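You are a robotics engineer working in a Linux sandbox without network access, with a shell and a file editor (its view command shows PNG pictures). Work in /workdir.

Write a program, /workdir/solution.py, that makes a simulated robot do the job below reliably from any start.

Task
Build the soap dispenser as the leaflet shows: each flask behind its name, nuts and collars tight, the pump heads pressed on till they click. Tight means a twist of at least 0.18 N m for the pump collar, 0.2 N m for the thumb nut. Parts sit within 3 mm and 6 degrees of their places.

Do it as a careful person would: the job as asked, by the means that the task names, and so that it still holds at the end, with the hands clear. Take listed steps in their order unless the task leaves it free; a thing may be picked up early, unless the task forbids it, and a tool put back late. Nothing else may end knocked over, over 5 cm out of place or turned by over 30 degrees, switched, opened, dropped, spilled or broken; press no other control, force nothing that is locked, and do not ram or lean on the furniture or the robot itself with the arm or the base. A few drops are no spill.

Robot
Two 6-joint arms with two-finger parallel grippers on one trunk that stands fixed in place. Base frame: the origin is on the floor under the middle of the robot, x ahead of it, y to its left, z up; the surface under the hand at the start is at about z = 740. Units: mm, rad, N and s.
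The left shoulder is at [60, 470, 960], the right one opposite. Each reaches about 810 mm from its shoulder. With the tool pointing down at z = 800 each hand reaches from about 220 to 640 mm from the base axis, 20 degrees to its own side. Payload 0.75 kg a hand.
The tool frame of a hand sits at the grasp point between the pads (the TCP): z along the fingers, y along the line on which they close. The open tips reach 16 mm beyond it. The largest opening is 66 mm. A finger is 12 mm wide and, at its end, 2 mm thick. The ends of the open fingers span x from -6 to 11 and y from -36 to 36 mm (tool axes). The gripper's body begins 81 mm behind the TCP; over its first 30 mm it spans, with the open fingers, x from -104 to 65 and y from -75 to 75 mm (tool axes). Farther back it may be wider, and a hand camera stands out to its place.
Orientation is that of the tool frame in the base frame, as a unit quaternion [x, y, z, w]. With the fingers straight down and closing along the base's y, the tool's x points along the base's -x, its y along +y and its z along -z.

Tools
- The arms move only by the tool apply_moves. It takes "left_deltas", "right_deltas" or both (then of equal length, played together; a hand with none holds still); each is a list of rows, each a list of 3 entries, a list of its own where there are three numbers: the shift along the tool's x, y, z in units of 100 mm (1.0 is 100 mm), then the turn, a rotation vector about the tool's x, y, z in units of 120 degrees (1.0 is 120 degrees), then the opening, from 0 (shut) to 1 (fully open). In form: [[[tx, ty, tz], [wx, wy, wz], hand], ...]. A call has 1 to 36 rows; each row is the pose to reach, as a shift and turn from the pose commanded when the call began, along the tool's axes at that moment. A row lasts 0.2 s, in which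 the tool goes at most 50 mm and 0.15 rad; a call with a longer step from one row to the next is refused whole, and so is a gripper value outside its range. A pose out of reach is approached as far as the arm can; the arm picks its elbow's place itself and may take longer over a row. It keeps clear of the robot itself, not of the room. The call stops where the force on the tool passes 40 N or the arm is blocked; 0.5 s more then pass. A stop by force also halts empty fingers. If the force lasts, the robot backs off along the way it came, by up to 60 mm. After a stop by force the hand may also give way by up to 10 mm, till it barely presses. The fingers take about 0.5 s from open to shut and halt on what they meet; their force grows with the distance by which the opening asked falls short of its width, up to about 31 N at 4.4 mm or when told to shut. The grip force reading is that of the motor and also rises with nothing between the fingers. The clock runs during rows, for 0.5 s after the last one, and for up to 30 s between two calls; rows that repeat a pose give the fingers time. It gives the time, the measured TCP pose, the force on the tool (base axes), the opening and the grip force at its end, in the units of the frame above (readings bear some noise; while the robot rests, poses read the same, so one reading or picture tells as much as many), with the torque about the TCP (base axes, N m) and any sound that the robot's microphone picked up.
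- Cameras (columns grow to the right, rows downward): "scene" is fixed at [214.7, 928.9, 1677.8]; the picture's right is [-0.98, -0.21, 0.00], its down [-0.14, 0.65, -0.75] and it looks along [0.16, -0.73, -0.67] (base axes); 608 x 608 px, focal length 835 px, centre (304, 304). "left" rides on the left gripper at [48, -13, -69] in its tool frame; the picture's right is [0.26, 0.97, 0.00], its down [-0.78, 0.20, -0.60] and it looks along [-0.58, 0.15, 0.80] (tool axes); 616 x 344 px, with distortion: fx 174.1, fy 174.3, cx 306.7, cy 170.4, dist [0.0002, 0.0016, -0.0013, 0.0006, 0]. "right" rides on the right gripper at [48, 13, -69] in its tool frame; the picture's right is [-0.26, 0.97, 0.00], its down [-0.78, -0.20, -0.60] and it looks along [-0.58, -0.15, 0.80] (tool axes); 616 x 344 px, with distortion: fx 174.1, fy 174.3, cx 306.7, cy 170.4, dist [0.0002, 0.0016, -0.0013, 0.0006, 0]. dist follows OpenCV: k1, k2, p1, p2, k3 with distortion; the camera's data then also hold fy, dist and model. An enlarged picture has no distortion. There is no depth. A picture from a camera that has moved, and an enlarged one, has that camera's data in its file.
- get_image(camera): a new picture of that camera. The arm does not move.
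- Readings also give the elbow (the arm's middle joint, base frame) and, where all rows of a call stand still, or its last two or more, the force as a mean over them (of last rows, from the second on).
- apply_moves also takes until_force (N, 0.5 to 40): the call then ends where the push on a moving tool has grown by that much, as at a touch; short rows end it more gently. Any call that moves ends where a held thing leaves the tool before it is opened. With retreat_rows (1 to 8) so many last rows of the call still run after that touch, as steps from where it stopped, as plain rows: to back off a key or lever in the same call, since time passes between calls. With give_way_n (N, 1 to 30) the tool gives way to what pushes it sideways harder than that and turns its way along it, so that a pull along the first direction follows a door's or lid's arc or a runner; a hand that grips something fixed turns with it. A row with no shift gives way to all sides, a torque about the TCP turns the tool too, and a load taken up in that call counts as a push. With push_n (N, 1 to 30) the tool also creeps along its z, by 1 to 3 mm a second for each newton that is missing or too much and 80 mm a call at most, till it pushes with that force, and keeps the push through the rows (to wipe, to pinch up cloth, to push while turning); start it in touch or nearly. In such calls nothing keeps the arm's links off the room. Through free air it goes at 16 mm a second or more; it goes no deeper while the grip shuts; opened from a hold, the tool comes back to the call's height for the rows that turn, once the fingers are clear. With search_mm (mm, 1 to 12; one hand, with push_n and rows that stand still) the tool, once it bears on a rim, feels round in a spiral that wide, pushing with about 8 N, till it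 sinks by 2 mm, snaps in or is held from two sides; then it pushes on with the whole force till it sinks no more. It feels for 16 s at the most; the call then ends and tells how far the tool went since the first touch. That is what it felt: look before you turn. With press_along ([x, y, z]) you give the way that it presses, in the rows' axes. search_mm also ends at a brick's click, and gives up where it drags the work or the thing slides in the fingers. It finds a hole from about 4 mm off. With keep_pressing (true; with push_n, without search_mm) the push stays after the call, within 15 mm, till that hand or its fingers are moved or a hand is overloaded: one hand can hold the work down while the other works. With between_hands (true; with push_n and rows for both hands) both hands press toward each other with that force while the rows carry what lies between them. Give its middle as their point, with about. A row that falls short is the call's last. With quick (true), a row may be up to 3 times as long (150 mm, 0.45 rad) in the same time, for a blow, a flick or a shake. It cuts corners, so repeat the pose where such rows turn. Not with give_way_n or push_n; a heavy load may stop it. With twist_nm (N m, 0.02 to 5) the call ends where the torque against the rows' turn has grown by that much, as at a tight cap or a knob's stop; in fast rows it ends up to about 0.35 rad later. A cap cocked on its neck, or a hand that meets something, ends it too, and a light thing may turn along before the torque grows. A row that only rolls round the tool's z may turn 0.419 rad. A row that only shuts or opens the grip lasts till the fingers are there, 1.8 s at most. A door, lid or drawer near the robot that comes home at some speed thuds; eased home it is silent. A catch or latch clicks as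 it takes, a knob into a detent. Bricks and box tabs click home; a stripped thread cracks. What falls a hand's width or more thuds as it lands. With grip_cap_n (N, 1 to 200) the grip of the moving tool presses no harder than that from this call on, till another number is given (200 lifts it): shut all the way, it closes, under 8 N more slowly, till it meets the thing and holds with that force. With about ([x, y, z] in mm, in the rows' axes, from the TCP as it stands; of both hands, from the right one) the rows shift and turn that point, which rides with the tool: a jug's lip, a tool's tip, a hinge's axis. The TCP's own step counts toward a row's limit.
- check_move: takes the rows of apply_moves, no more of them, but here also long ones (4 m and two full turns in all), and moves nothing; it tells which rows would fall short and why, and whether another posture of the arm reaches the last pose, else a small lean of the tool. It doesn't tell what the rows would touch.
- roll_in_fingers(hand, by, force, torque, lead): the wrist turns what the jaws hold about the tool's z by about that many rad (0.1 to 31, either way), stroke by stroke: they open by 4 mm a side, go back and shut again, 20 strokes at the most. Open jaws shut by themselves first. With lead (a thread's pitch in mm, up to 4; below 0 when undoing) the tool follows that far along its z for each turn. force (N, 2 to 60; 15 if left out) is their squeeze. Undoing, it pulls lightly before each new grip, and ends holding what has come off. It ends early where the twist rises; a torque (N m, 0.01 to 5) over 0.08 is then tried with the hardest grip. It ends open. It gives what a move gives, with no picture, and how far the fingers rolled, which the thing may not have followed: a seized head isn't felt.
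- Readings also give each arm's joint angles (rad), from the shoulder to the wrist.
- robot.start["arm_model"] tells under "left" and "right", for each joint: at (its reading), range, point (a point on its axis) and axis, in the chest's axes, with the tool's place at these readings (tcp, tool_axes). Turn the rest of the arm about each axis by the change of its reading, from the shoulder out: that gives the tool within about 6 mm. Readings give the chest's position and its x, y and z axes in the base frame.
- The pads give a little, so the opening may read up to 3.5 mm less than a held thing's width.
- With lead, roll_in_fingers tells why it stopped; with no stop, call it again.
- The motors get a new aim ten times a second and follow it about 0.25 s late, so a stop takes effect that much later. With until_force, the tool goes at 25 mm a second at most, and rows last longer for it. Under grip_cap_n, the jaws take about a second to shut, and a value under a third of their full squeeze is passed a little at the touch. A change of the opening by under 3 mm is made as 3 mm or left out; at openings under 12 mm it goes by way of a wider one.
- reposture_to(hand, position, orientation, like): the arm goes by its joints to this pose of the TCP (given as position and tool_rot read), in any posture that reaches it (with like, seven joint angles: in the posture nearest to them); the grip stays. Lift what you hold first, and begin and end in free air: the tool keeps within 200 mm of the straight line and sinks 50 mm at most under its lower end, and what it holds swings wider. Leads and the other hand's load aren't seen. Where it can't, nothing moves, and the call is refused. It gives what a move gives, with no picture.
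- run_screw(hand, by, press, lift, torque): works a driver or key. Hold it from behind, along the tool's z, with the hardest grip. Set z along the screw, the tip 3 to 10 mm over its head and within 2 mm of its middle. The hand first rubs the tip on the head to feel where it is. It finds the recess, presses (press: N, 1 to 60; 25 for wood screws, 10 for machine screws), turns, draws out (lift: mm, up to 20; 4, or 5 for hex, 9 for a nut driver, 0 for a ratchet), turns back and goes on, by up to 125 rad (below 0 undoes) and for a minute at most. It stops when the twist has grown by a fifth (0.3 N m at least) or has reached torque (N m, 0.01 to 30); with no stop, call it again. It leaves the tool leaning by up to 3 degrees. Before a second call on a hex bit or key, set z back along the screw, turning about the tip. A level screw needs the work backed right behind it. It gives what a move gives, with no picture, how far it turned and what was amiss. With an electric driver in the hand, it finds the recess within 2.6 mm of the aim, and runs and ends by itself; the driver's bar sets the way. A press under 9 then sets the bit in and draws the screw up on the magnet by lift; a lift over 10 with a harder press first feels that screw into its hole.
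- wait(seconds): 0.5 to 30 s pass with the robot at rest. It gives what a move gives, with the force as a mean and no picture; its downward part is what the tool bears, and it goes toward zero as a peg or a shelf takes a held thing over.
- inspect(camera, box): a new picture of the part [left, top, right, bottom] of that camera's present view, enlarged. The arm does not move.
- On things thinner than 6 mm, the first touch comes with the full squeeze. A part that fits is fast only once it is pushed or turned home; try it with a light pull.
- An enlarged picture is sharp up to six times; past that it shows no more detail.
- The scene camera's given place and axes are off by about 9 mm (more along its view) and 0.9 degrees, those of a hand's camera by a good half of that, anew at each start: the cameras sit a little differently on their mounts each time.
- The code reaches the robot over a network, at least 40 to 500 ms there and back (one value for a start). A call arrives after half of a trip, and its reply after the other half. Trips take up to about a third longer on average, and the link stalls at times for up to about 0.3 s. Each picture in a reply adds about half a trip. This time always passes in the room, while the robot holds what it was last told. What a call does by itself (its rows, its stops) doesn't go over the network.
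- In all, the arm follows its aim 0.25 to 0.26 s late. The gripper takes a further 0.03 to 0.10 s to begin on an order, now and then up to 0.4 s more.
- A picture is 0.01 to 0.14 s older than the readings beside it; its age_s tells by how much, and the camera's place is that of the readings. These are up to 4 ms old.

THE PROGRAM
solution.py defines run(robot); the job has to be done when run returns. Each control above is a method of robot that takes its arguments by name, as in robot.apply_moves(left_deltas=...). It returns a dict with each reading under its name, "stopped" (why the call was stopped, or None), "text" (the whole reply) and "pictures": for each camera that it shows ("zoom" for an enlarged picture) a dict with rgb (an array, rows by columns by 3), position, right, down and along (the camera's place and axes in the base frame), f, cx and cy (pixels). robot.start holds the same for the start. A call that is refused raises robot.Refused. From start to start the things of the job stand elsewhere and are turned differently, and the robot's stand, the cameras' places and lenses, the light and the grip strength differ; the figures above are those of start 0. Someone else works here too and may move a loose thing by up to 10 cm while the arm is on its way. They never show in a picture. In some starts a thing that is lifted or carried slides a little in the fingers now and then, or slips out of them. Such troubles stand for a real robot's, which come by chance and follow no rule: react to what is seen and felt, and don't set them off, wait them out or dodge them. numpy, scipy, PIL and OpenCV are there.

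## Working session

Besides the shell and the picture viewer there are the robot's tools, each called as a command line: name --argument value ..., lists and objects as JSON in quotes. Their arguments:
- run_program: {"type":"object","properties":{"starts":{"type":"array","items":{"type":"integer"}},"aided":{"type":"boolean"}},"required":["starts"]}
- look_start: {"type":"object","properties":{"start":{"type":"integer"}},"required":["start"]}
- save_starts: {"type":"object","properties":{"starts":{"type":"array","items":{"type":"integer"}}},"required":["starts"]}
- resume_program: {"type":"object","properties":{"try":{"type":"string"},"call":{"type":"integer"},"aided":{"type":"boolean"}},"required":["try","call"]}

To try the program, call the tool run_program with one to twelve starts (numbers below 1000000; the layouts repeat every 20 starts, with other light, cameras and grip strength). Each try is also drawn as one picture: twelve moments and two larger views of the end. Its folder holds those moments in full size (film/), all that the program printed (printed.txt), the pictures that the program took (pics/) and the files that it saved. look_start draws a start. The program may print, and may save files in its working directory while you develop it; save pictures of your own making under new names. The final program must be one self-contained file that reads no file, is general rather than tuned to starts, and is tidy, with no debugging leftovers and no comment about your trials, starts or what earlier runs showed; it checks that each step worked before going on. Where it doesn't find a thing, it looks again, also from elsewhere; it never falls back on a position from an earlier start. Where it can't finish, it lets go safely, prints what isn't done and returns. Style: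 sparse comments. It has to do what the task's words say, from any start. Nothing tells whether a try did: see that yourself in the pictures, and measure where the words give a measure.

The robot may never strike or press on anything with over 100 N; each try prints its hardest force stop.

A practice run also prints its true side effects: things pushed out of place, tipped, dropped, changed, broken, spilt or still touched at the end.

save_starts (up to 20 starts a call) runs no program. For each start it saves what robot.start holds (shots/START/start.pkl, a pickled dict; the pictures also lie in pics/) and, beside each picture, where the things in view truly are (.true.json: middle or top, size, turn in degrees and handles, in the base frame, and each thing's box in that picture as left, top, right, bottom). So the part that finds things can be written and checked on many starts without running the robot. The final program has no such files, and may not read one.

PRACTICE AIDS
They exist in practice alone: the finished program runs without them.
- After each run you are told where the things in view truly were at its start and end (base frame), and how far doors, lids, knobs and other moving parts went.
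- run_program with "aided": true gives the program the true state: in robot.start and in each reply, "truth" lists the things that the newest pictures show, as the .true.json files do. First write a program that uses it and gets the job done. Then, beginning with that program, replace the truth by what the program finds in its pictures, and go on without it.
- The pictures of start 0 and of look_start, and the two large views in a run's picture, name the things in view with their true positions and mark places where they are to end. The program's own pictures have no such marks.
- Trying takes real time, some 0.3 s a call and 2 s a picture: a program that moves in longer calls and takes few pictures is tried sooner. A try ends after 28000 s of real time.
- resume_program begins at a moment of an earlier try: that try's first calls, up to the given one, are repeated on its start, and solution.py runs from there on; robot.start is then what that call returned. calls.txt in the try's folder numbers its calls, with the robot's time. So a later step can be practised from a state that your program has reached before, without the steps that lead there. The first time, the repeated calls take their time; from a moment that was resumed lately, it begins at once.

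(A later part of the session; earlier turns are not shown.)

```bash
cd /workdir; cat src/10_geom.py src/20_parts.py
```

```text
"""Builds the soap dispenser. Lengths are in mm, angles in rad.

Poses are in the stand's frame unless said otherwise: its origin lies on the floor under the middle
pocket, x points from the tray to the flasks, y to the left and z up.
"""
import cv2
import numpy as np
from scipy.spatial import ConvexHull
from scipy.spatial.transform import Rotation

rad, deg, norm, inv = np.radians, np.degrees, np.linalg.norm, np.linalg.inv
UP = np.array([0.0, 0.0, 1.0])


class Trouble(Exception):
    """A step did not work."""


# Poses

def rot(v):
    return Rotation.from_rotvec(v).as_matrix()


def rotvec(R):
    return Rotation.from_matrix(R).as_rotvec()


def rot_y(a):
    c, s = np.cos(a), np.sin(a)
    return np.array([[c, 0, s], [0, 1, 0], [-s, 0, c]])


def rot_z(a):
    c, s = np.cos(a), np.sin(a)
    return np.array([[c, -s, 0], [s, c, 0], [0, 0, 1]])


def pose(p=(0, 0, 0), R=np.eye(3)):
    T = np.eye(4)
    T[:3, :3], T[:3, 3] = R, p
    return T


def upright(x, y, z, yaw=0.0):
    x, y, z, yaw = np.broadcast_arrays(x, y, z, yaw)
    return twist(np.stack([x, y, z, 0 * yaw, 0 * yaw, yaw], -1))


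def raised(T, dz):
    return pose(dz * UP) @ T


def apply(T, P):
    if T.ndim > 2:
        return P @ T[:, :3, :3].transpose(0, 2, 1) + T[:, None, :3, 3]
    return np.asarray(P, float) @ T[:3, :3].T + T[:3, 3]


def twist(x):
    x = np.array(x, float)
    T = np.tile(np.eye(4), x.shape[:-1] + (1, 1))
    T[..., :3, :3], T[..., :3, 3] = rot(x[..., 3:]), x[..., :3]
    return T


def untwist(T):
    return np.r_[T[:3, 3], rotvec(T[:3, :3])]


def about(point, motion):
    return pose(point) @ motion @ pose(-np.asarray(point, float))


def blend(A, B, s):
    turn = rot(s * rotvec(B[:3, :3] @ A[:3, :3].T))
    return pose(A[:3, 3] + s * (B[:3, 3] - A[:3, 3]), turn @ A[:3, :3])


def yaw_of(T):
    return np.arctan2(T[1, 0] - T[0, 1], T[0, 0] + T[1, 1])


def azimuth_of(H):
    return np.arctan2(-H[0, 1], H[1, 1])


def lean_of(T):
    return np.arccos(np.clip(T[2, 2], -1, 1))


def wrap(a, period=2 * np.pi):
    return (a + period / 2) % period - period / 2


def grid(*axes):
    return np.array(np.meshgrid(*axes, indexing='ij'), float).reshape(len(axes), -1).T


def span(reach, step):
    return np.arange(-int(reach / step), int(reach / step) + 1) * step


# Shapes

class Shape:
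    """A rigid thing: convex solids that hide and collide, and the edges that a camera sees."""

    def __init__(self, step):
        self.step = step
        self.solids, self.marks, self.cones = [], [], []

    def spread(self, length):
        n = max(2, int(length / self.step + 0.37))
        return (np.arange(n) + 0.5) / n

    def line(self, a, b, face=(0, 0, 0)):
        """An edge; a rounded one shows only while the face with this normal is turned away."""
        a, b = np.asarray(a, float), np.asarray(b, float)
        s = self.spread(norm(b - a))[:, None]
        self.marks.append((a + s * (b - a), np.tile((b - a) / len(s), (len(s), 1)), np.arange(len(s)), face))

    def frame(self, x0, x1, y0, y1, z, cut=0.0, lip=0):
        """A level rectangle; lip is 1 for the outer and -1 for the inner edge of a rounded rim."""
        for x, y, out in ((x0, y0, -lip), (x1, y1, lip)):
            self.line((x, y0 + cut, z), (x, y1 - cut, z), (out, 0, 0))
            self.line((x0 + cut, y, z), (x1 - cut, y, z), (0, out, 0))

    def ring(self, r, z, x=0.0, y=0.0):
        a = 2 * np.pi * self.spread(max(2 * np.pi * r, 16 * self.step))
        c, s = r * np.cos(a), r * np.sin(a)
        steps = np.c_[-s, c, 0 * a] * 2 * np.pi / len(a)
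        self.marks.append((np.c_[x + c, y + s, z + 0 * a], steps, np.arange(len(a)), (0, 0, 0)))

    def solid(self, corners):
        corners = np.asarray(corners, float)
        planes = np.unique(ConvexHull(corners).equations.round(5), axis=0)
        middle = (corners.min(0) + corners.max(0)) / 2
        self.solids.append((corners, planes, middle, norm(corners - middle, axis=1).max()))

    def block(self, x0, x1, y0, y1, z0, z1):
        self.solid(grid((x0, x1), (y0, y1), (z0, z1)))

    def box(self, x0, x1, y0, y1, z0, z1, solid=True):
        if solid:
            self.block(x0, x1, y0, y1, z0, z1)
        self.frame(x0, x1, y0, y1, z0)
        self.frame(x0, x1, y0, y1, z1)
        if z1 - z0 > 9:
            for x, y in grid((x0, x1), (y0, y1)):
                self.line((x, y, z0), (x, y, z1))

    def cone(self, r0, z0, r1, z1, x=0.0, y=0.0, solid=True, outline=True):
        if outline:
            self.cones.append((r0, z0, r1, z1, x, y, self.spread(z1 - z0)))
        if solid:
            a = np.arange(16) * np.pi / 8
            self.solid(np.vstack([np.c_[x + r * np.cos(a), y + r * np.sin(a), z + 0 * a]
                                  for r, z in ((r0, z0), (r1, z1))]))

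    def corners(self):
        return np.vstack([solid[0] for solid in self.solids])

    def edges(self, eye):
        """Edge points, the step along the edge at each, and each point's number on its edge."""
        marks = [(P, D, number) for P, D, number, face in self.marks if (eye - P[0]) @ face <= 0]
        for r0, z0, r1, z1, x, y, s in self.cones:
            at_eye = r0 + (r1 - r0) * (eye[2] - z0) / (z1 - z0)
            cos = at_eye / max(np.hypot(eye[0] - x, eye[1] - y), 1e-6)
            for side in (-1, 1) if abs(cos) < 0.95 else ():
                a = np.arctan2(eye[1] - y, eye[0] - x) + side * np.arccos(cos)
                p0 = np.array([x + r0 * np.cos(a), y + r0 * np.sin(a), z0])
                d = np.array([x + r1 * np.cos(a), y + r1 * np.sin(a), z1]) - p0
                marks.append((p0 + s[:, None] * d, np.tile(d / len(s), (len(s), 1)), np.arange(len(s))))
        return [np.concatenate(column) for column in zip(*marks)]

    def hides(self, eye, P, grow):
        hidden = np.zeros(len(P), bool)
        D = P - eye
        length = np.einsum('ij,ij->i', D, D)
        for _, planes, middle, radius in self.solids:
            off = np.clip(D @ (middle - eye) / length, 0, 1)[:, None] * D + eye - middle
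            near = np.flatnonzero((np.einsum('ij,ij->i', off, off) < (radius + grow + 1) ** 2) & ~hidden)
            if len(near):
                slope = D[near] @ planes[:, :3].T
                slope[np.abs(slope) < 1e-9] = 1e-9
                t = (grow - planes[:, 3] - planes[:, :3] @ eye) / slope
                hidden[near] = np.where(slope < 0, t, 0).max(1).clip(0) < np.where(slope > 0, t, 1).min(1).clip(None, 1)
        return hidden

    def skin(self, step):
        """Points spread over the solids' faces."""
        points = []
        for corners, *_ in self.solids:
            for a, b, c in corners[ConvexHull(corners).simplices]:
                n = int(max(norm(b - a), norm(c - a), norm(c - b)) / step * 2) + 2
                uv = grid(*[np.linspace(0, 1, n)] * 2)
                points.append(a + uv[uv.sum(1) < 1.001] @ [b - a, c - a])
        points = np.vstack([self.corners()] + points)
        return points[np.unique(np.round(points / step), axis=0, return_index=True)[1]]


class Group:
    """Several shapes, each with its pose, seen as one."""

    def __init__(self, members):
        self.members = [(shape, T, inv(T)) for shape, T in members]

    def edges(self, eye):
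        marks = []
        for shape, T, back in self.members:
            P, D, number = shape.edges(apply(back, eye))
            marks.append((apply(T, P), D @ T[:3, :3].T, number))
        return [np.concatenate(column) for column in zip(*marks)]

    def hides(self, eye, P, grow):
        hidden = np.zeros(len(P), bool)
        for shape, _, back in self.members:
            hidden[~hidden] = shape.hides(apply(back, eye), apply(back, P[~hidden]), grow)
        return hidden


TABLE_TOP, BOARD_TOP, PLATE_TOP, CRADLE_TOP = 740.0, 752.0, 764.0, 799.3
POST_TOP, STUD_TOP, NECK_TOP, INSERT_SEAT = 854.1, 872.1, 878.0, 777.9
BOARD_NEAR, BOARD_FAR, BOARD_SIDE = -240.3, 77.8, 338.8
POCKETS, STUDS, TRAY_X = (60.0, 0.0, -60.0), (110.1, -110.1), -59.05
FLASKS = ('shampoo flask', 'body wash flask', 'lotion flask')
YOKE_REST = upright(-205.3, 0, 764)
RACK_PLACES = [upright(34.9, y, 755.6) for y in (-190.3, -245.4, -300.4)]


def floor_at(x, y):
    return np.where((x > BOARD_NEAR) & (x < BOARD_FAR) & (np.abs(y) < BOARD_SIDE), BOARD_TOP, TABLE_TOP)


def on_plate(T):
    return -90 < T[0, 3] < 39 and abs(T[1, 3]) < 125


def under_rack(points, reach=0.0):
    """Which points lie between the rack's legs, well below its bar and at most reach in front of it."""
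    x, y, z = np.moveaxis(points, -1, 0)
    return (x > 17 - reach) & (np.abs(y + 245.3) < 55 + reach) & (z < 821)


def board_shape():
    s = Shape(4.0)
    s.box(BOARD_NEAR, BOARD_FAR, -BOARD_SIDE, BOARD_SIDE, TABLE_TOP, BOARD_TOP)
    return s


def blocks_shape():
    s = Shape(2.0)
    for y in (-85, 85):
        s.block(-229, -181.5, y - 5, y + 5, BOARD_TOP, PLATE_TOP)
    return s


def base_shape():
    s = Shape(2.0)
    s.box(-89.4, 38.4, -124.1, 124.1, BOARD_TOP, PLATE_TOP)
    for rail in ((-86.05, -81.3, -49.75, 49.75), (-36.8, -32.2, -49.75, 49.75),
                 (-80.0, -38.2, 86.3, 90.9), (-80.0, -38.2, -90.9, -86.3)):
        s.box(*rail, PLATE_TOP, 768.3)
    s.box(-26.5, 26.5, -89.9, 89.9, PLATE_TOP, CRADLE_TOP, solid=False)
    for m in (-1, 1):
        s.block(m * 23.05, m * 26.5, -89.9, 89.9, PLATE_TOP, CRADLE_TOP)
        s.block(-26.5, 26.5, m * 23.05, m * 36.95, PLATE_TOP, CRADLE_TOP)
        s.block(-26.5, 26.5, m * 83.05, m * 89.9, PLATE_TOP, CRADLE_TOP)
    for y in POCKETS:
        for z in (PLATE_TOP, CRADLE_TOP):
            s.frame(-23.05, 23.05, y - 23.05, y + 23.05, z)
    for y in STUDS:
        s.cone(5.97, PLATE_TOP, 5.97, POST_TOP, 0, y)
        s.cone(2.97, POST_TOP, 2.97, STUD_TOP - 1.2, 0, y)
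        for r, z in ((5.97, PLATE_TOP), (5.97, POST_TOP), (2.0, STUD_TOP)):
            s.ring(r, z, 0, y)
    return s


def rack_shape():
    s = Shape(2.0)
    s.box(17.2, 52.7, -330.15, -160.5, 850.8, 855.4)
    for y in (-330.15, -168.0):
        s.box(17.2, 52.7, y, y + 7.5, BOARD_TOP, 850.8)
    return s


def yoke_shape():
    s = Shape(1.5)
    s.box(-20.7, 20.7, -122.8, 122.8, 0, 5)
    for y in POCKETS:
        s.ring(13.3, 5, 0, y)
    for y in STUDS:
        s.ring(3.9, 5, 0, y)
    return s


def knurled_shape(radius, rim, bore, height, chamfer):
    s = Shape(0.8)
    s.cone(radius, 1, radius, height - chamfer)
    s.cone(rim, 0, rim, height, outline=False)
    for r, z in ((rim, height), (bore, height), (radius, 0.5)):
        s.ring(r, z)
    return s


def head_shape():
    s = Shape(0.8)
    for cone in ((9.3, 0, 9.3, 12.9), (12.44, 12.9, 12.44, 19.8), (12.44, 19.8, 11.04, 22)):
        s.cone(*cone)
    for r, z in ((9.3, 0), (12.44, 12.9), (11.04, 22)):
        s.ring(r, z)
    s.box(-33.35, -10, -3.16, 3.16, 14.5, 20.6)
    return s


def insert_shape():
    s = Shape(1.0)
    for cone in ((2.87, 0, 2.87, 63.4), (2.87, 63.4, 7.87, 70.6), (7.87, 70.6, 7.87, 99.6),
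                 (6.95, 101.7, 6.95, 118.9), (3.35, 119.6, 3.35, 130.3)):
        s.cone(*cone)
    s.cone(11.3, 99.6, 11.3, 101.7, outline=False)
    for r, z in ((11.3, 99.6), (11.3, 101.7), (6.95, 101.7), (6.5, 119.6), (2.66, 131)):
        s.ring(r, z)
    return s


def flask_shape():
    s = Shape(1.5)
    s.solid(np.r_[grid((-21.8, 21.8), (-19, 19), (0, 88.5)), grid((-19, 19), (-21.8, 21.8), (0, 88.5))])
    for x, y in grid((-18.8, 18.8), (-18.8, 18.8)):
        s.cone(3, 3, 3, 85.5, x, y, solid=False)
    s.frame(-21.1, 21.1, -21.1, 21.1, 0.7, 3)
    s.frame(-20.9, 20.9, -20.9, 20.9, 88.5, 3)
    s.cone(12, 92, 12, 114)
    s.ring(11.45, 114)
    s.ring(9.84, 114)
    for side in range(4):
        label = grid([21.82], (-17.6, 17.6), (44.5, 78.8))[[0, 1, 3, 2]] @ rot_z(side * np.pi / 2)
        for k in range(4):
            s.line(label[k], label[k - 1])
    return s


def tray_shape():
    s = Shape(1.5)
    s.block(-20.3, 20.3, -84.3, 84.3, 1.1, 6.2)
    for m in (-1, 1):
        s.block(m * 18.45, m * 20.3, -84.3, 84.3, 1.1, 17.8)
        s.block(-20.3, 20.3, m * 82.45, m * 84.3, 1.1, 17.8)
    for inset, z, lip in ((0.7, 1.1, 0), (0.45, 17.7, 1), (2.55, 17.8, -1), (4.55, 6.2, 0)):
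        s.frame(inset - 21, 21 - inset, inset - 85, 85 - inset, z, 3, lip)
    return s


def finger_shape(side):
    """The shut finger on one side, in the hand's frame: the tool's, but centred on the tips."""
    def inner(x, z):
        return np.array([x, side * 0.1 * (16 - z), z])

    def outer(x, y, z):
        return np.array([x, side * y, z])

    s = Shape(0.8)
    front, back, tip = inner(5.74, 16), inner(-4.3, 16), outer(5.74, 1.68, 16)
    heel, knuckle, palm, window = inner(-28.6, -52), outer(16.24, 24.9, -37), inner(16.5, -39), inner(-0.5, -1.7)
    s.solid([front, back, tip, heel, knuckle, palm, outer(-4.3, 1.68, 16), outer(-28.6, 24.9, -52),
             inner(10, -60), outer(10, 26, -60)])
    root = (17, -39), (22, -50), (22, -58), (16, -68), (16, -85), (-25, -85), (-28, -55)
    s.solid([inner(x, z) for x, z in root] + [outer(x, 27, z) for x, z in root])
    for a, b, part in ((front, back, 1), (back, heel, 0.92), (tip, knuckle, 0.9), (front, palm, 0.9),
                       (window, inner(-18.6, -52), 1), (window, inner(6.04, -35), 1)):
        s.line(a, a + part * (b - a))
    return s


def palm_shape():
    s = Shape(1.0)
    s.block(-28, 26, -76, 76, -104, -80)
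    s.block(-32, 26, -26, 26, -215, -104)
    s.block(-107, -32, -24, 24, -135, -92)
    s.solid([(x, y, z) for x, z in ((38, -75), (52, -63), (64, -78), (52, -90), (24, -92)) for y in (-23, 23)])
    return s


BOARD, BLOCKS, BASE, RACK = board_shape(), blocks_shape(), base_shape(), rack_shape()
SHAPES = {'tray': tray_shape(), 'flask': flask_shape(), 'yoke': yoke_shape(), 'head': head_shape(),
          'insert': insert_shape(), 'nut': knurled_shape(13.17, 12.68, 3.23, 13, 1),
          'collar': knurled_shape(16.7, 15.86, 7.46, 16, 2)}
LEAFLET_SKIN = grid(np.arange(125, 240, 3), span(300, 3), [1010])
BASE_SKIN, BOARD_SKIN = BASE.skin(3.0), np.vstack([RACK.skin(3.0), BLOCKS.skin(3.0), LEAFLET_SKIN])
FINGERS = {side: finger_shape(side) for side in (-1, 1)}
FINGER_SKINS = {side: finger.skin(3.5) for side, finger in FINGERS.items()}
PALM_SKIN = palm_shape().skin(8.0)


def fingers(width):
    return Group([(finger, pose((0, side * width / 2, 0))) for side, finger in FINGERS.items()])


def hand_skin(width):
    return np.vstack([skin + (0, side * width / 2, 0) for side, skin in FINGER_SKINS.items()] + [PALM_SKIN])
```

```bash
cd /workdir; cat src/30_vision.py src/40_arm.py
```

```text
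# Pictures

class View:
    """One undistorted picture with its edge strengths."""

    def __init__(self, picture):
        self.rgb = np.ascontiguousarray(picture['rgb'])
        self.f, self.centre = picture['f'], np.array([picture['cx'], picture['cy']]) - 0.5
        self.size = np.array(self.rgb.shape[1::-1])
        self.read = pose(picture['position'], np.c_[picture['right'], picture['down'], picture['along']])
        self.read[:3, :3] = Rotation.from_matrix(self.read[:3, :3]).as_matrix()
        self.tone = cv2.GaussianBlur(self.rgb.astype(np.float32) + 45, (0, 0), 0.7)
        self.fields = {}

    def project(self, X):
        return X[..., :2] / np.maximum(X[..., 2:], 1.0) * self.f + self.centre

    def inside(self, uv, border=3):
        return np.all((uv >= border) & (uv < self.size - 1 - border), axis=-1)

    def outline(self, X, D, number, spacing):
        """Thins edge points (camera frame) to the spacing; gives their indices, pixels and normals."""
        uv = self.project(X)
        along = self.project(X + D) - uv
        step = norm(along, axis=1)
        stride = np.clip(np.round(spacing / np.maximum(step, 1e-3)), 1, 1000).astype(int)
        keep = np.flatnonzero((X[:, 2] > 15) & self.inside(uv) & (step > 0.02) & (number % stride == stride // 2))
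        along = along[keep] / step[keep, None]
        return keep, uv[keep], np.c_[-along[:, 1], along[:, 0]]

    def crossings(self, uv, normal, reach):
        """Offsets and strengths of the edges that lie across each normal."""
        s = np.arange(-reach - 2, reach + 3, dtype=np.float32)
        profile = 0
        for side in (-1.5, 0, 1.5):
            start = uv + side * np.c_[normal[:, 1], -normal[:, 0]]
            x, y = [(start[:, k, None] + s * normal[:, k, None]).astype(np.float32) for k in (0, 1)]
            profile = profile + cv2.remap(self.tone, x, y, cv2.INTER_LINEAR, borderMode=cv2.BORDER_REPLICATE)
        slope = (profile[:, 2:] - profile[:, :-2]) / 2
        g = np.sqrt(slope.mean(2) ** 2 + 2 * slope.var(2))
        a, b, c = g[:, :-2], g[:, 1:-1], g[:, 2:]
        strength = b / profile[:, 2:-2].mean(2)
        peak = (b > a) & (b >= c) & (strength > 0.011)
        offset = s[2:-2] + 0.5 * (a - c) / np.minimum(a - 2 * b + c, -1e-9) * peak
        return offset, strength * peak

    def field(self, blur):
        """Edge evidence for eight directions, spread by blur pixels."""
        if blur not in self.fields:
            gx, gy = [cv2.Sobel(np.log(self.tone), -1, *d, scale=0.125) for d in ((1, 0), (0, 1))]
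            xx, yy, xy = (gx * gx).mean(2), (gy * gy).mean(2), (gx * gy).mean(2)
            angle = 0.5 * np.arctan2(2 * xy, xx - yy)
            strength = np.clip((np.sqrt(xx + yy) - 0.008) / 0.03, 0, 1)
            layers = []
            for k in range(8):
                e = strength * np.maximum(np.cos(2 * angle - k * np.pi / 4), 0) ** 4
                e = cv2.GaussianBlur(e, (0, 0), blur) - 0.8 * cv2.GaussianBlur(e, (0, 0), 3 * blur + 2)
                layers.append(np.minimum(e * max(1, 0.8 * blur), 0.6))
            self.fields[blur] = np.array(layers, np.float32)
        return self.fields[blur]


def seen_edges(shape, T, others):
    """The shape's edge points that a camera sees; T and the poses in others are in its frame."""
    eye = inv(T)[:3, 3]
    P, D, number = shape.edges(eye)
    keep = np.flatnonzero(~shape.hides(eye, P, -0.25))
    for other, place, grow in others:
        back = inv(place)
        keep = keep[~other.hides(back[:3, 3], apply(back @ T, P[keep]), grow)]
    return P[keep], D[keep], number[keep]


def rate(view, shape, T, others, candidates, blur, points=250):
    """How well the edges seen at T fit the picture at each of the candidate poses."""
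    P, D, number = seen_edges(shape, T, others)
    keep = view.outline(apply(T, P), D @ T[:3, :3].T, number, 2.0)[0]
    if len(keep) < 6:
        return np.zeros(len(candidates))
    keep = keep[np.linspace(0, len(keep) - 1, min(points, len(keep))).astype(int)]
    P, D, field = P[keep].astype(np.float32), D[keep].astype(np.float32), view.field(blur)
    scores = []
    for k in range(0, len(candidates), 1000):
        C = candidates[k:k + 1000].astype(np.float32)
        R = C[:, :3, :3].transpose(0, 2, 1)
        X = P @ R + C[:, None, :3, 3]
        uv = view.project(X)
        along = view.project(X + D @ R) - uv
        layer = np.round(np.arctan2(along[..., 0], -along[..., 1]) * 8 / np.pi).astype(int) % 8
        ok = view.inside(uv, 1) & (X[..., 2] > 15)
        u, v = np.moveaxis(np.where(ok[..., None], uv + 0.5, 0).astype(int), 2, 0)
        scores.append((field[layer, v, u] * ok).mean(1))
    return np.concatenate(scores)


class Fit:
    """A pose in the camera's frame, with the share and count of edge points found and the uncertainty."""

    def __init__(self, T, share, count, cov):
        self.T, self.share, self.count, self.cov, self.merit = T, share, count, cov, share ** 3 * count


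def fit(views, shape, T, others, frame, spread, reaches, prior=None):
    """Moves the shape onto the pictures' edges.

    The six degrees of freedom are those of frame; spread gives their deviations or covariance about prior.
    reaches are the search distances in turn, in pixels of the whole picture.
    """
    to_frame = inv(frame)
    prior = T if prior is None else prior
    stiff = inv(spread if np.ndim(spread) == 2 else np.diag(np.square(spread)))
    for turn, reach in enumerate(reaches):
        if turn % 3 == 0:
            P, D, number = seen_edges(shape, T, others)
        X = apply(T, P)
        sets, taken = [], np.zeros(len(P), bool)
        for view in sorted(views, key=lambda v: -v.f):
            keep, uv, normal = view.outline(X, D @ T[:3, :3].T, number, 4.0)
            fresh = ~taken[keep]
            taken |= view.inside(view.project(X), 8)
            if fresh.any():
                wide = max(reach * view.f / 175, 1.6)
                sets.append((view, P[keep[fresh]], uv[fresh], normal[fresh], wide,
                             *view.crossings(uv[fresh], normal[fresh], int(wide + 1.5))))
        if not sets:
            return Fit(T, 0.0, 0, inv(stiff))
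        for narrow in (0.7, 0.5, 0.4, 0.33):
            H, b = stiff.copy(), -stiff @ untwist(to_frame @ T @ inv(prior) @ frame)
            found = total = 0
            for view, points, uv, normal, wide, offset, strength in sets:
                X = apply(T, points)
                scale = view.f / X[:, 2]
                miss = offset - np.einsum('ij,ij->i', view.project(X) - uv, normal)[:, None]
                floor = np.hypot(0.5, 0.12 * scale)
                window = np.maximum(wide * narrow, floor)[:, None]
                merit = np.sqrt(np.minimum(strength, 0.1) * 10) * np.exp(-0.5 * (miss / window) ** 2)
                best = np.arange(len(X)), merit.argmax(1)
                miss, weight = miss[best], merit[best] / (8 * floor ** 2)
                g = np.c_[normal, -np.einsum('ij,ij->i', normal, X[:, :2]) / X[:, 2]] * scale[:, None]
                g = g @ frame[:3, :3]
                J = np.c_[g, np.cross(apply(to_frame, X), g)]
                H += J.T @ (J * weight[:, None])
                b += J.T @ (weight * miss)
                found += np.sum((weight > 0) & (np.abs(miss) < 2 * floor))
                total += len(X)
            T = frame @ twist(np.linalg.solve(H, b)) @ to_frame @ T
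    return Fit(T, found / total, found, inv(H))


# Arms

UPPER_ARM, ELBOW_OFFSET, FOREARM, TOOL = 300.0, 59.55, 300.0, 199.75
LOW_LIMITS = np.array([-2.9, -1.6, 0.5, -2.8, 0.22, -2.9])
HIGH_LIMITS = np.array([2.9, 1.16, 2.7, 2.8, 2.1, 2.9])
STIFFNESS = 1000 * np.array([100, 220, 230, 50, 85, 15])
HAND_IN_TOOL = twist([2.7, -0.1, 0.5, 0, rad(-0.35), 0])
FULL_WIDTH = 66.0
PIVOT = (0, 0, 800)


def aim(point, azimuth, tilt, anchor=(0, 0, 0)):
    """The hand with anchor at point, its fingers tilted from straight down toward azimuth."""
    return pose(point, rot_z(azimuth) @ rot_y(np.pi - tilt)) @ pose(-np.asarray(anchor, float))


def way_out(H):
    """The shift that a hand at the rack has to make before it can rise."""
    tips = H[..., :3, 3] + 16 * H[..., :3, 2]
    return np.multiply.outer(-(tips[..., 0] + 15) * under_rack(tips, 32), (1, 0, 0))


class Chain:
    """An arm's kinematics in the robot's base frame."""

    def __init__(self, side):
        self.sign = 1 if side == 'right' else -1
        self.shoulder = np.array([60.0, -470.0 * self.sign, 960.0])

    def forward(self, q):
        R = rot_z(self.sign * q[0]) @ rot_y(q[1])
        wrist = self.shoulder + R @ (ELBOW_OFFSET, 0, UPPER_ARM) + R @ rot_y(q[2]) @ (0, 0, FOREARM)
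        R = R @ rot_y(q[2]) @ rot_z(self.sign * q[3]) @ rot_y(q[4]) @ rot_z(self.sign * q[5])
        return pose(wrist + TOOL * R[:, 2], R)

    def inverse(self, T):
        """The joints for one pose or many; a pose out of reach gives a straight elbow."""
        x, y, z = np.moveaxis(T[..., :3, 3] - TOOL * T[..., :3, 2] - self.shoulder, -1, 0)
        upper, slant = np.hypot(UPPER_ARM, ELBOW_OFFSET), np.arctan2(ELBOW_OFFSET, UPPER_ARM)
        bend = np.arccos(np.clip((x * x + y * y + z * z - upper ** 2 - FOREARM ** 2) / (2 * upper * FOREARM), -1, 1))
        waist = np.arctan2(y, x)
        lift = np.arctan2(np.hypot(x, y), z) - np.arctan2(FOREARM * np.sin(bend), upper + FOREARM * np.cos(bend))
        forearm = Rotation.from_euler('ZY', np.stack([waist, lift + bend], -1)).as_matrix()
        M = np.swapaxes(forearm, -1, -2) @ T[..., :3, :3]
        return np.stack([self.sign * waist, lift - slant, bend + slant,
                         self.sign * np.arctan2(M[..., 1, 2], M[..., 0, 2]), np.arccos(M[..., 2, 2].clip(-1, 1)),
                         self.sign * np.arctan2(M[..., 2, 1], -M[..., 2, 0])], -1)


class Calibration:
    """Kalman filter for where the hand truly is, given the joint readings.

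    Its state: the board's pose, lasting joint offsets, joint errors that hold only nearby, and the
    board's shift and turn under the stand, which may slide on it.
    """
    NEARBY = rad([0.08, 0.1, 0.1, 0.25, 0.25, 0.25])

    def __init__(self, chain, board):
        self.chain, self.start, self.last = chain, inv(board), np.zeros(6)
        self.state = np.zeros(21)
        self.cov = np.diag(np.r_[40, 40, 3, rad([0.4, 0.4, 6, 1.5, 1.5, 1.5, 2.5, 2.5, 2.5]), self.NEARBY, 0, 0, 0] ** 2)

    @staticmethod
    def board(state):
        return pose((*state[18:20], 0), rot_z(state[20]))

    def base(self, state):
        return self.board(state) @ about(PIVOT, twist(state[:6])) @ self.start

    def hand(self, q, state=None):
        state = self.state if state is None else state
        return self.base(state) @ self.chain.forward(q + state[6:12] + state[12:18]) @ HAND_IN_TOOL

    def joints(self, H):
        tool = inv(self.base(self.state)) @ H @ inv(HAND_IN_TOOL)
        return self.chain.inverse(tool) - self.state[6:12] - self.state[12:18]

    def loosen(self, shift):
        """Allows for the stand having slid by about that much, and the board by less."""
        k = [18, 19, 20, 0, 1, 5]
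        self.cov[k, k] += (shift / np.array([1, 1, 120, 3, 3, 900])) ** 2

    @property
    def loose(self):
        return self.cov[18, 18] + self.cov[19, 19] > 2.5

    def adopt(self, other):
        """Takes over what the other arm knows of the stand's sliding."""
        if other.state[18:].any():
            self.state[18:] = other.state[18:]
            self.loosen(1.5)

    def slopes(self, q, state, H, on_stand):
        """How far the hand lies from H, and how that changes with the state."""
        free, back = np.r_[np.ones(18), np.full(3, on_stand)], inv(H)
        state = np.where(free, state, self.state)
        miss = untwist(back @ self.hand(q, state))
        return miss, np.array([untwist(back @ self.hand(q, state + d)) - miss for d in 1e-5 * np.diag(free)]).T / 1e-5

    def carried(self, q):
        """The state and its covariance after a move to q."""
        moved = np.abs(q - self.last).max()
        kept = 0.9 * np.exp(-moved / 0.5) if moved else 1.0
        fade, renewed = np.ones(21), np.zeros(21)
        fade[12:18], renewed[12:18] = kept, (1 - kept ** 2) * self.NEARBY ** 2
        return self.state * fade, self.cov * np.outer(fade, fade) + np.diag(renewed)

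    def spread(self, q, on_stand):
        """The covariance of the hand's pose against the stand or the board, in the hand's frame."""
        J = self.slopes(q, self.state, self.hand(q), on_stand)[1]
        return J @ self.carried(q)[1] @ J.T

    def update(self, q, H, cov, on_stand):
        """Takes in a hand pose seen against the stand or the board."""
        before, P = self.carried(q)
        state = before
        for _ in range(3):
            miss, J = self.slopes(q, state, H, on_stand)
            gain = P @ J.T @ inv(J @ P @ J.T + cov)
            state = before - gain @ (miss + J @ (before - state))
        kept = np.eye(21) - gain @ J
        self.state, self.cov, self.last = state, kept @ P @ kept.T + gain @ cov @ gain.T, q.copy()


class Arm:
    """One arm. held is the thing in its fingers and load that thing's pose in the hand's frame."""

    def __init__(self, robot, side):
        self.robot, self.side, self.chain = robot, side, Chain(side)
        self.clicked = False
        self.note(robot.start)
        self.command, self.opening = self.q.copy(), FULL_WIDTH
        self.held = self.load = None
        self.calibration = Calibration(self.chain, pose((520, 40, 0)))
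        self.size = np.array(robot.start['pictures'][side]['rgb'].shape[1::-1], float)
        self.lens = self.picture()
        self.mount = inv(self.chain.forward(self.q) @ HAND_IN_TOOL) @ self.lens.read

    def note(self, reply):
        self.reply = reply
        T = pose(reply[self.side + '_position'], Rotation.from_quat(reply[self.side + '_tool_rot']).as_matrix())
        self.q = self.chain.inverse(T)
        self.width, self.push = reply[self.side + '_grip_width'], reply[self.side + '_ft_force'][2]
        heard = ' '.join(line for line in reply['text'].split('\n') if line.startswith('heard'))
        self.clicked |= 'snap' in heard or 'click' in heard

    @property
    def hand(self):
        return self.calibration.hand(self.q)

    @property
    def camera(self):
        return self.hand @ self.mount

    def play(self, path, openings=None, **options):
        """Runs a row for each set of joints, or several for a long step; False if a twist ended it."""
        poses, grips = [self.chain.forward(self.command)], []
        for q, self.opening in zip(path, openings or [self.opening] * len(path)):
            last, T = poses[-1], self.chain.forward(q)
            step = untwist(inv(last) @ T)
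            n = int(max(norm(step[:3]) / 49, norm(step[3:]) / 0.147)) + 1
            poses += [blend(last, T, (k + 1) / n) for k in range(n)]
            grips += [float(self.opening / FULL_WIDTH)] * n
        for k in range(0, len(grips), 36):
            steps = [untwist(inv(poses[k]) @ T) for T in poses[k + 1:k + 37]]
            rows = [[(s[:3] / 100).tolist(), (s[3:] / rad(120)).tolist(), grip] for s, grip in zip(steps, grips[k:])]
            self.note(self.robot.apply_moves(**{self.side + '_deltas': rows}, **options))
            if self.reply['stopped'] or 'out of reach' in self.reply['text']:
                self.command = self.q.copy()
                if 'torque grew' in self.reply['text']:
                    return False
                raise Trouble(f'the {self.side} arm was stopped: {self.reply["stopped"] or "out of reach"}')
        self.command = np.array(path[-1])
        return True

    def lead(self, q, heading):
        """What to command beyond q against friction and sag, for joints heading one way or the other."""
        wrist = apply(self.chain.forward(q), (0, 0, -TOOL))
        load = norm((wrist - self.chain.shoulder)[:2]) / 560
        return rad(heading * (0.22, 0.15 + 0.4 * load, 0.25, 0.05, 0.1, 0.35) - np.array([0, load - 0.45, -0.15, 0, 0.4, 0]))

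    def rows(self, waypoints, speed=40.0, turn=0.12):
        """Commands that lead through the joint waypoints with at most this shift and turn a row."""
        fine = np.vstack([np.linspace(a, b, 12)[1:] for a, b in zip([self.q, *waypoints], waypoints)])
        fine = np.vstack([self.q, fine])
        poses = [self.chain.forward(q) for q in fine]
        steps = np.array([untwist(inv(a) @ b) for a, b in zip(poses, poses[1:])])
        time = np.r_[0, np.cumsum(np.maximum(norm(steps[:, :3], axis=1) / speed, norm(steps[:, 3:], axis=1) / turn))]
        path = np.array([np.interp(np.linspace(0, time[-1], int(time[-1]) + 2), time, joint) for joint in fine.T]).T
        heading, rows = np.zeros(6), []
        for before, q in zip(path, path[1:]):
            heading = np.clip(heading + (q - before) / rad(0.25), -1, 1)
            rows.append(q + self.lead(q, heading))
        return rows

    def move(self, waypoints, speed=40.0, turn=0.12, trust=0.25):
        """Goes through free air. The robot's commanded pose strays from ours, as the miss at the end shows."""
        self.play(self.rows(waypoints, speed, turn))
        miss = (self.chain.forward(self.q) - self.chain.forward(waypoints[-1]))[:3, 3]
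        self.command = self.chain.inverse(pose(trust * miss.clip(-8, 8)) @ self.chain.forward(self.command))

    def joints(self, H):
        """The joints for a hand pose, which is drawn toward the shoulder where it is out of reach."""
        shoulder = apply(self.calibration.base(self.calibration.state), self.chain.shoulder)
        back = (shoulder - apply(H, (0, 0, -TOOL))) * (1, 1, 0)
        for step in range(0, 300, 3):
            q = self.calibration.joints(pose(step * back / norm(back)) @ H)
            if q[2] >= LOW_LIMITS[2]:
                break
        return q.clip(LOW_LIMITS, HIGH_LIMITS)

    def line(self, *poses):
        """Joint waypoints from just after the first hand pose straight through the others."""
        counts = [int(norm((B - A)[:3, 3]) / 25) + 1 for A, B in zip(poses, poses[1:])]
        return [self.joints(blend(A, B, (k + 1) / n)) for A, B, n in zip(poses, poses[1:], counts) for k in range(n)]

    def lift(self, height):
        low = raised(self.hand, 14)
        out = pose(way_out(low)) @ low
        self.move(self.line(self.hand, low, out, raised(out, height - 14)), 11)

    def arc(self, H, axis, angle, drift=np.zeros(3)):
        """Joint waypoints that swing hand pose H round an upright axis, which drifts meanwhile."""
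        parts = np.linspace(0, 1, int(abs(angle) / 0.1) + 2)[1:]
        return [self.joints(about(axis, upright(*(s * drift), s * angle)) @ H) for s in parts]

    def nudge(self, *motions):
        """Moves the command by each motion in turn; the arm follows such small steps most truly."""
        base, T = self.calibration.base(self.calibration.state), self.chain.forward(self.command)
        self.play([self.chain.inverse(inv(base) @ motion @ base @ T) for motion in motions])

    def shift(self, offset):
        self.nudge(pose(offset))

    def turn_to(self, H, point, down=0.0):
        """Turns the hand about the upright through a point of its frame until it heads like H."""
        for _ in range(5):
            miss = rotvec(H[:3, :3] @ self.hand[:3, :3].T)[2]
            if abs(miss) < rad(0.3):
                break
            self.nudge(about(apply(self.hand, point), upright(0, 0, -down, miss)))

    def strain(self, point, force):
        """How far the joints' command has to lead them to push with this force at a point of the hand."""
        moved = np.array([apply(self.calibration.hand(self.q + d), point) for d in 1e-5 * np.eye(6)])
        return (moved - apply(self.hand, point)) / 1e-5 @ force / STIFFNESS

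    def outward(self):
        """The level direction from the shoulder to the hand."""
        d = (self.hand[:3, 3] - apply(self.calibration.base(self.calibration.state), self.chain.shoulder)) * (1, 1, 0)
        return d / norm(d)

    def lower(self, point, goal, least, rim=0.0):
        """Lowers a point of the hand's frame toward the goal until it bears on something; gives its height.

        It ends at the height least at the latest, and goes slowly where it may meet a rim.
        """
        error, idle = apply(self.hand, point) - goal, 0.0
        for _ in range(60):
            height = error[2]
            if height < least or idle > 4 and (height < 2 or self.push > 4.6) or idle > 24 or self.push > 16:
                break
            down = np.clip(0.45 * (height - rim), 2.2, 12) if height > rim - 8 else np.clip(0.5 * height, 2.2, 7)
            self.shift(np.r_[-0.65 * error[:2], -down])
            error = apply(self.hand, point) - goal
            idle = idle + down if height - error[2] < 0.2 * down else 0.0
        return error[2]

    def relax(self):
        """Commands the pose that the arm is in, so that it presses on nothing."""
        self.play([self.q + self.lead(self.q, np.array([0, 0.5, 0, 0, 0, 0]))])

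    def grip(self, opening):
        self.play([self.command], [opening])

    def picture(self, points=None, margin=8.0):
        """The whole view, or the part of it that shows the points."""
        low, high = np.zeros(2), self.size
        if points is not None:
            X = apply(inv(self.camera), points)
            uv, pad = self.lens.project(X), margin * self.lens.f / X[:, 2:].clip(40)
            a, b = np.clip((uv - pad).min(0), low, high), np.clip((uv + pad).max(0), low, high)
            size = high * np.clip(((b - a) / high).max(), 1 / 6, 1)
            low = np.clip((a + b - size) / 2, 0, high - size)
            high = low + size
        return View(self.robot.inspect(camera=self.side, box=[int(v) for v in np.r_[low, high]])['pictures']['zoom'])
```

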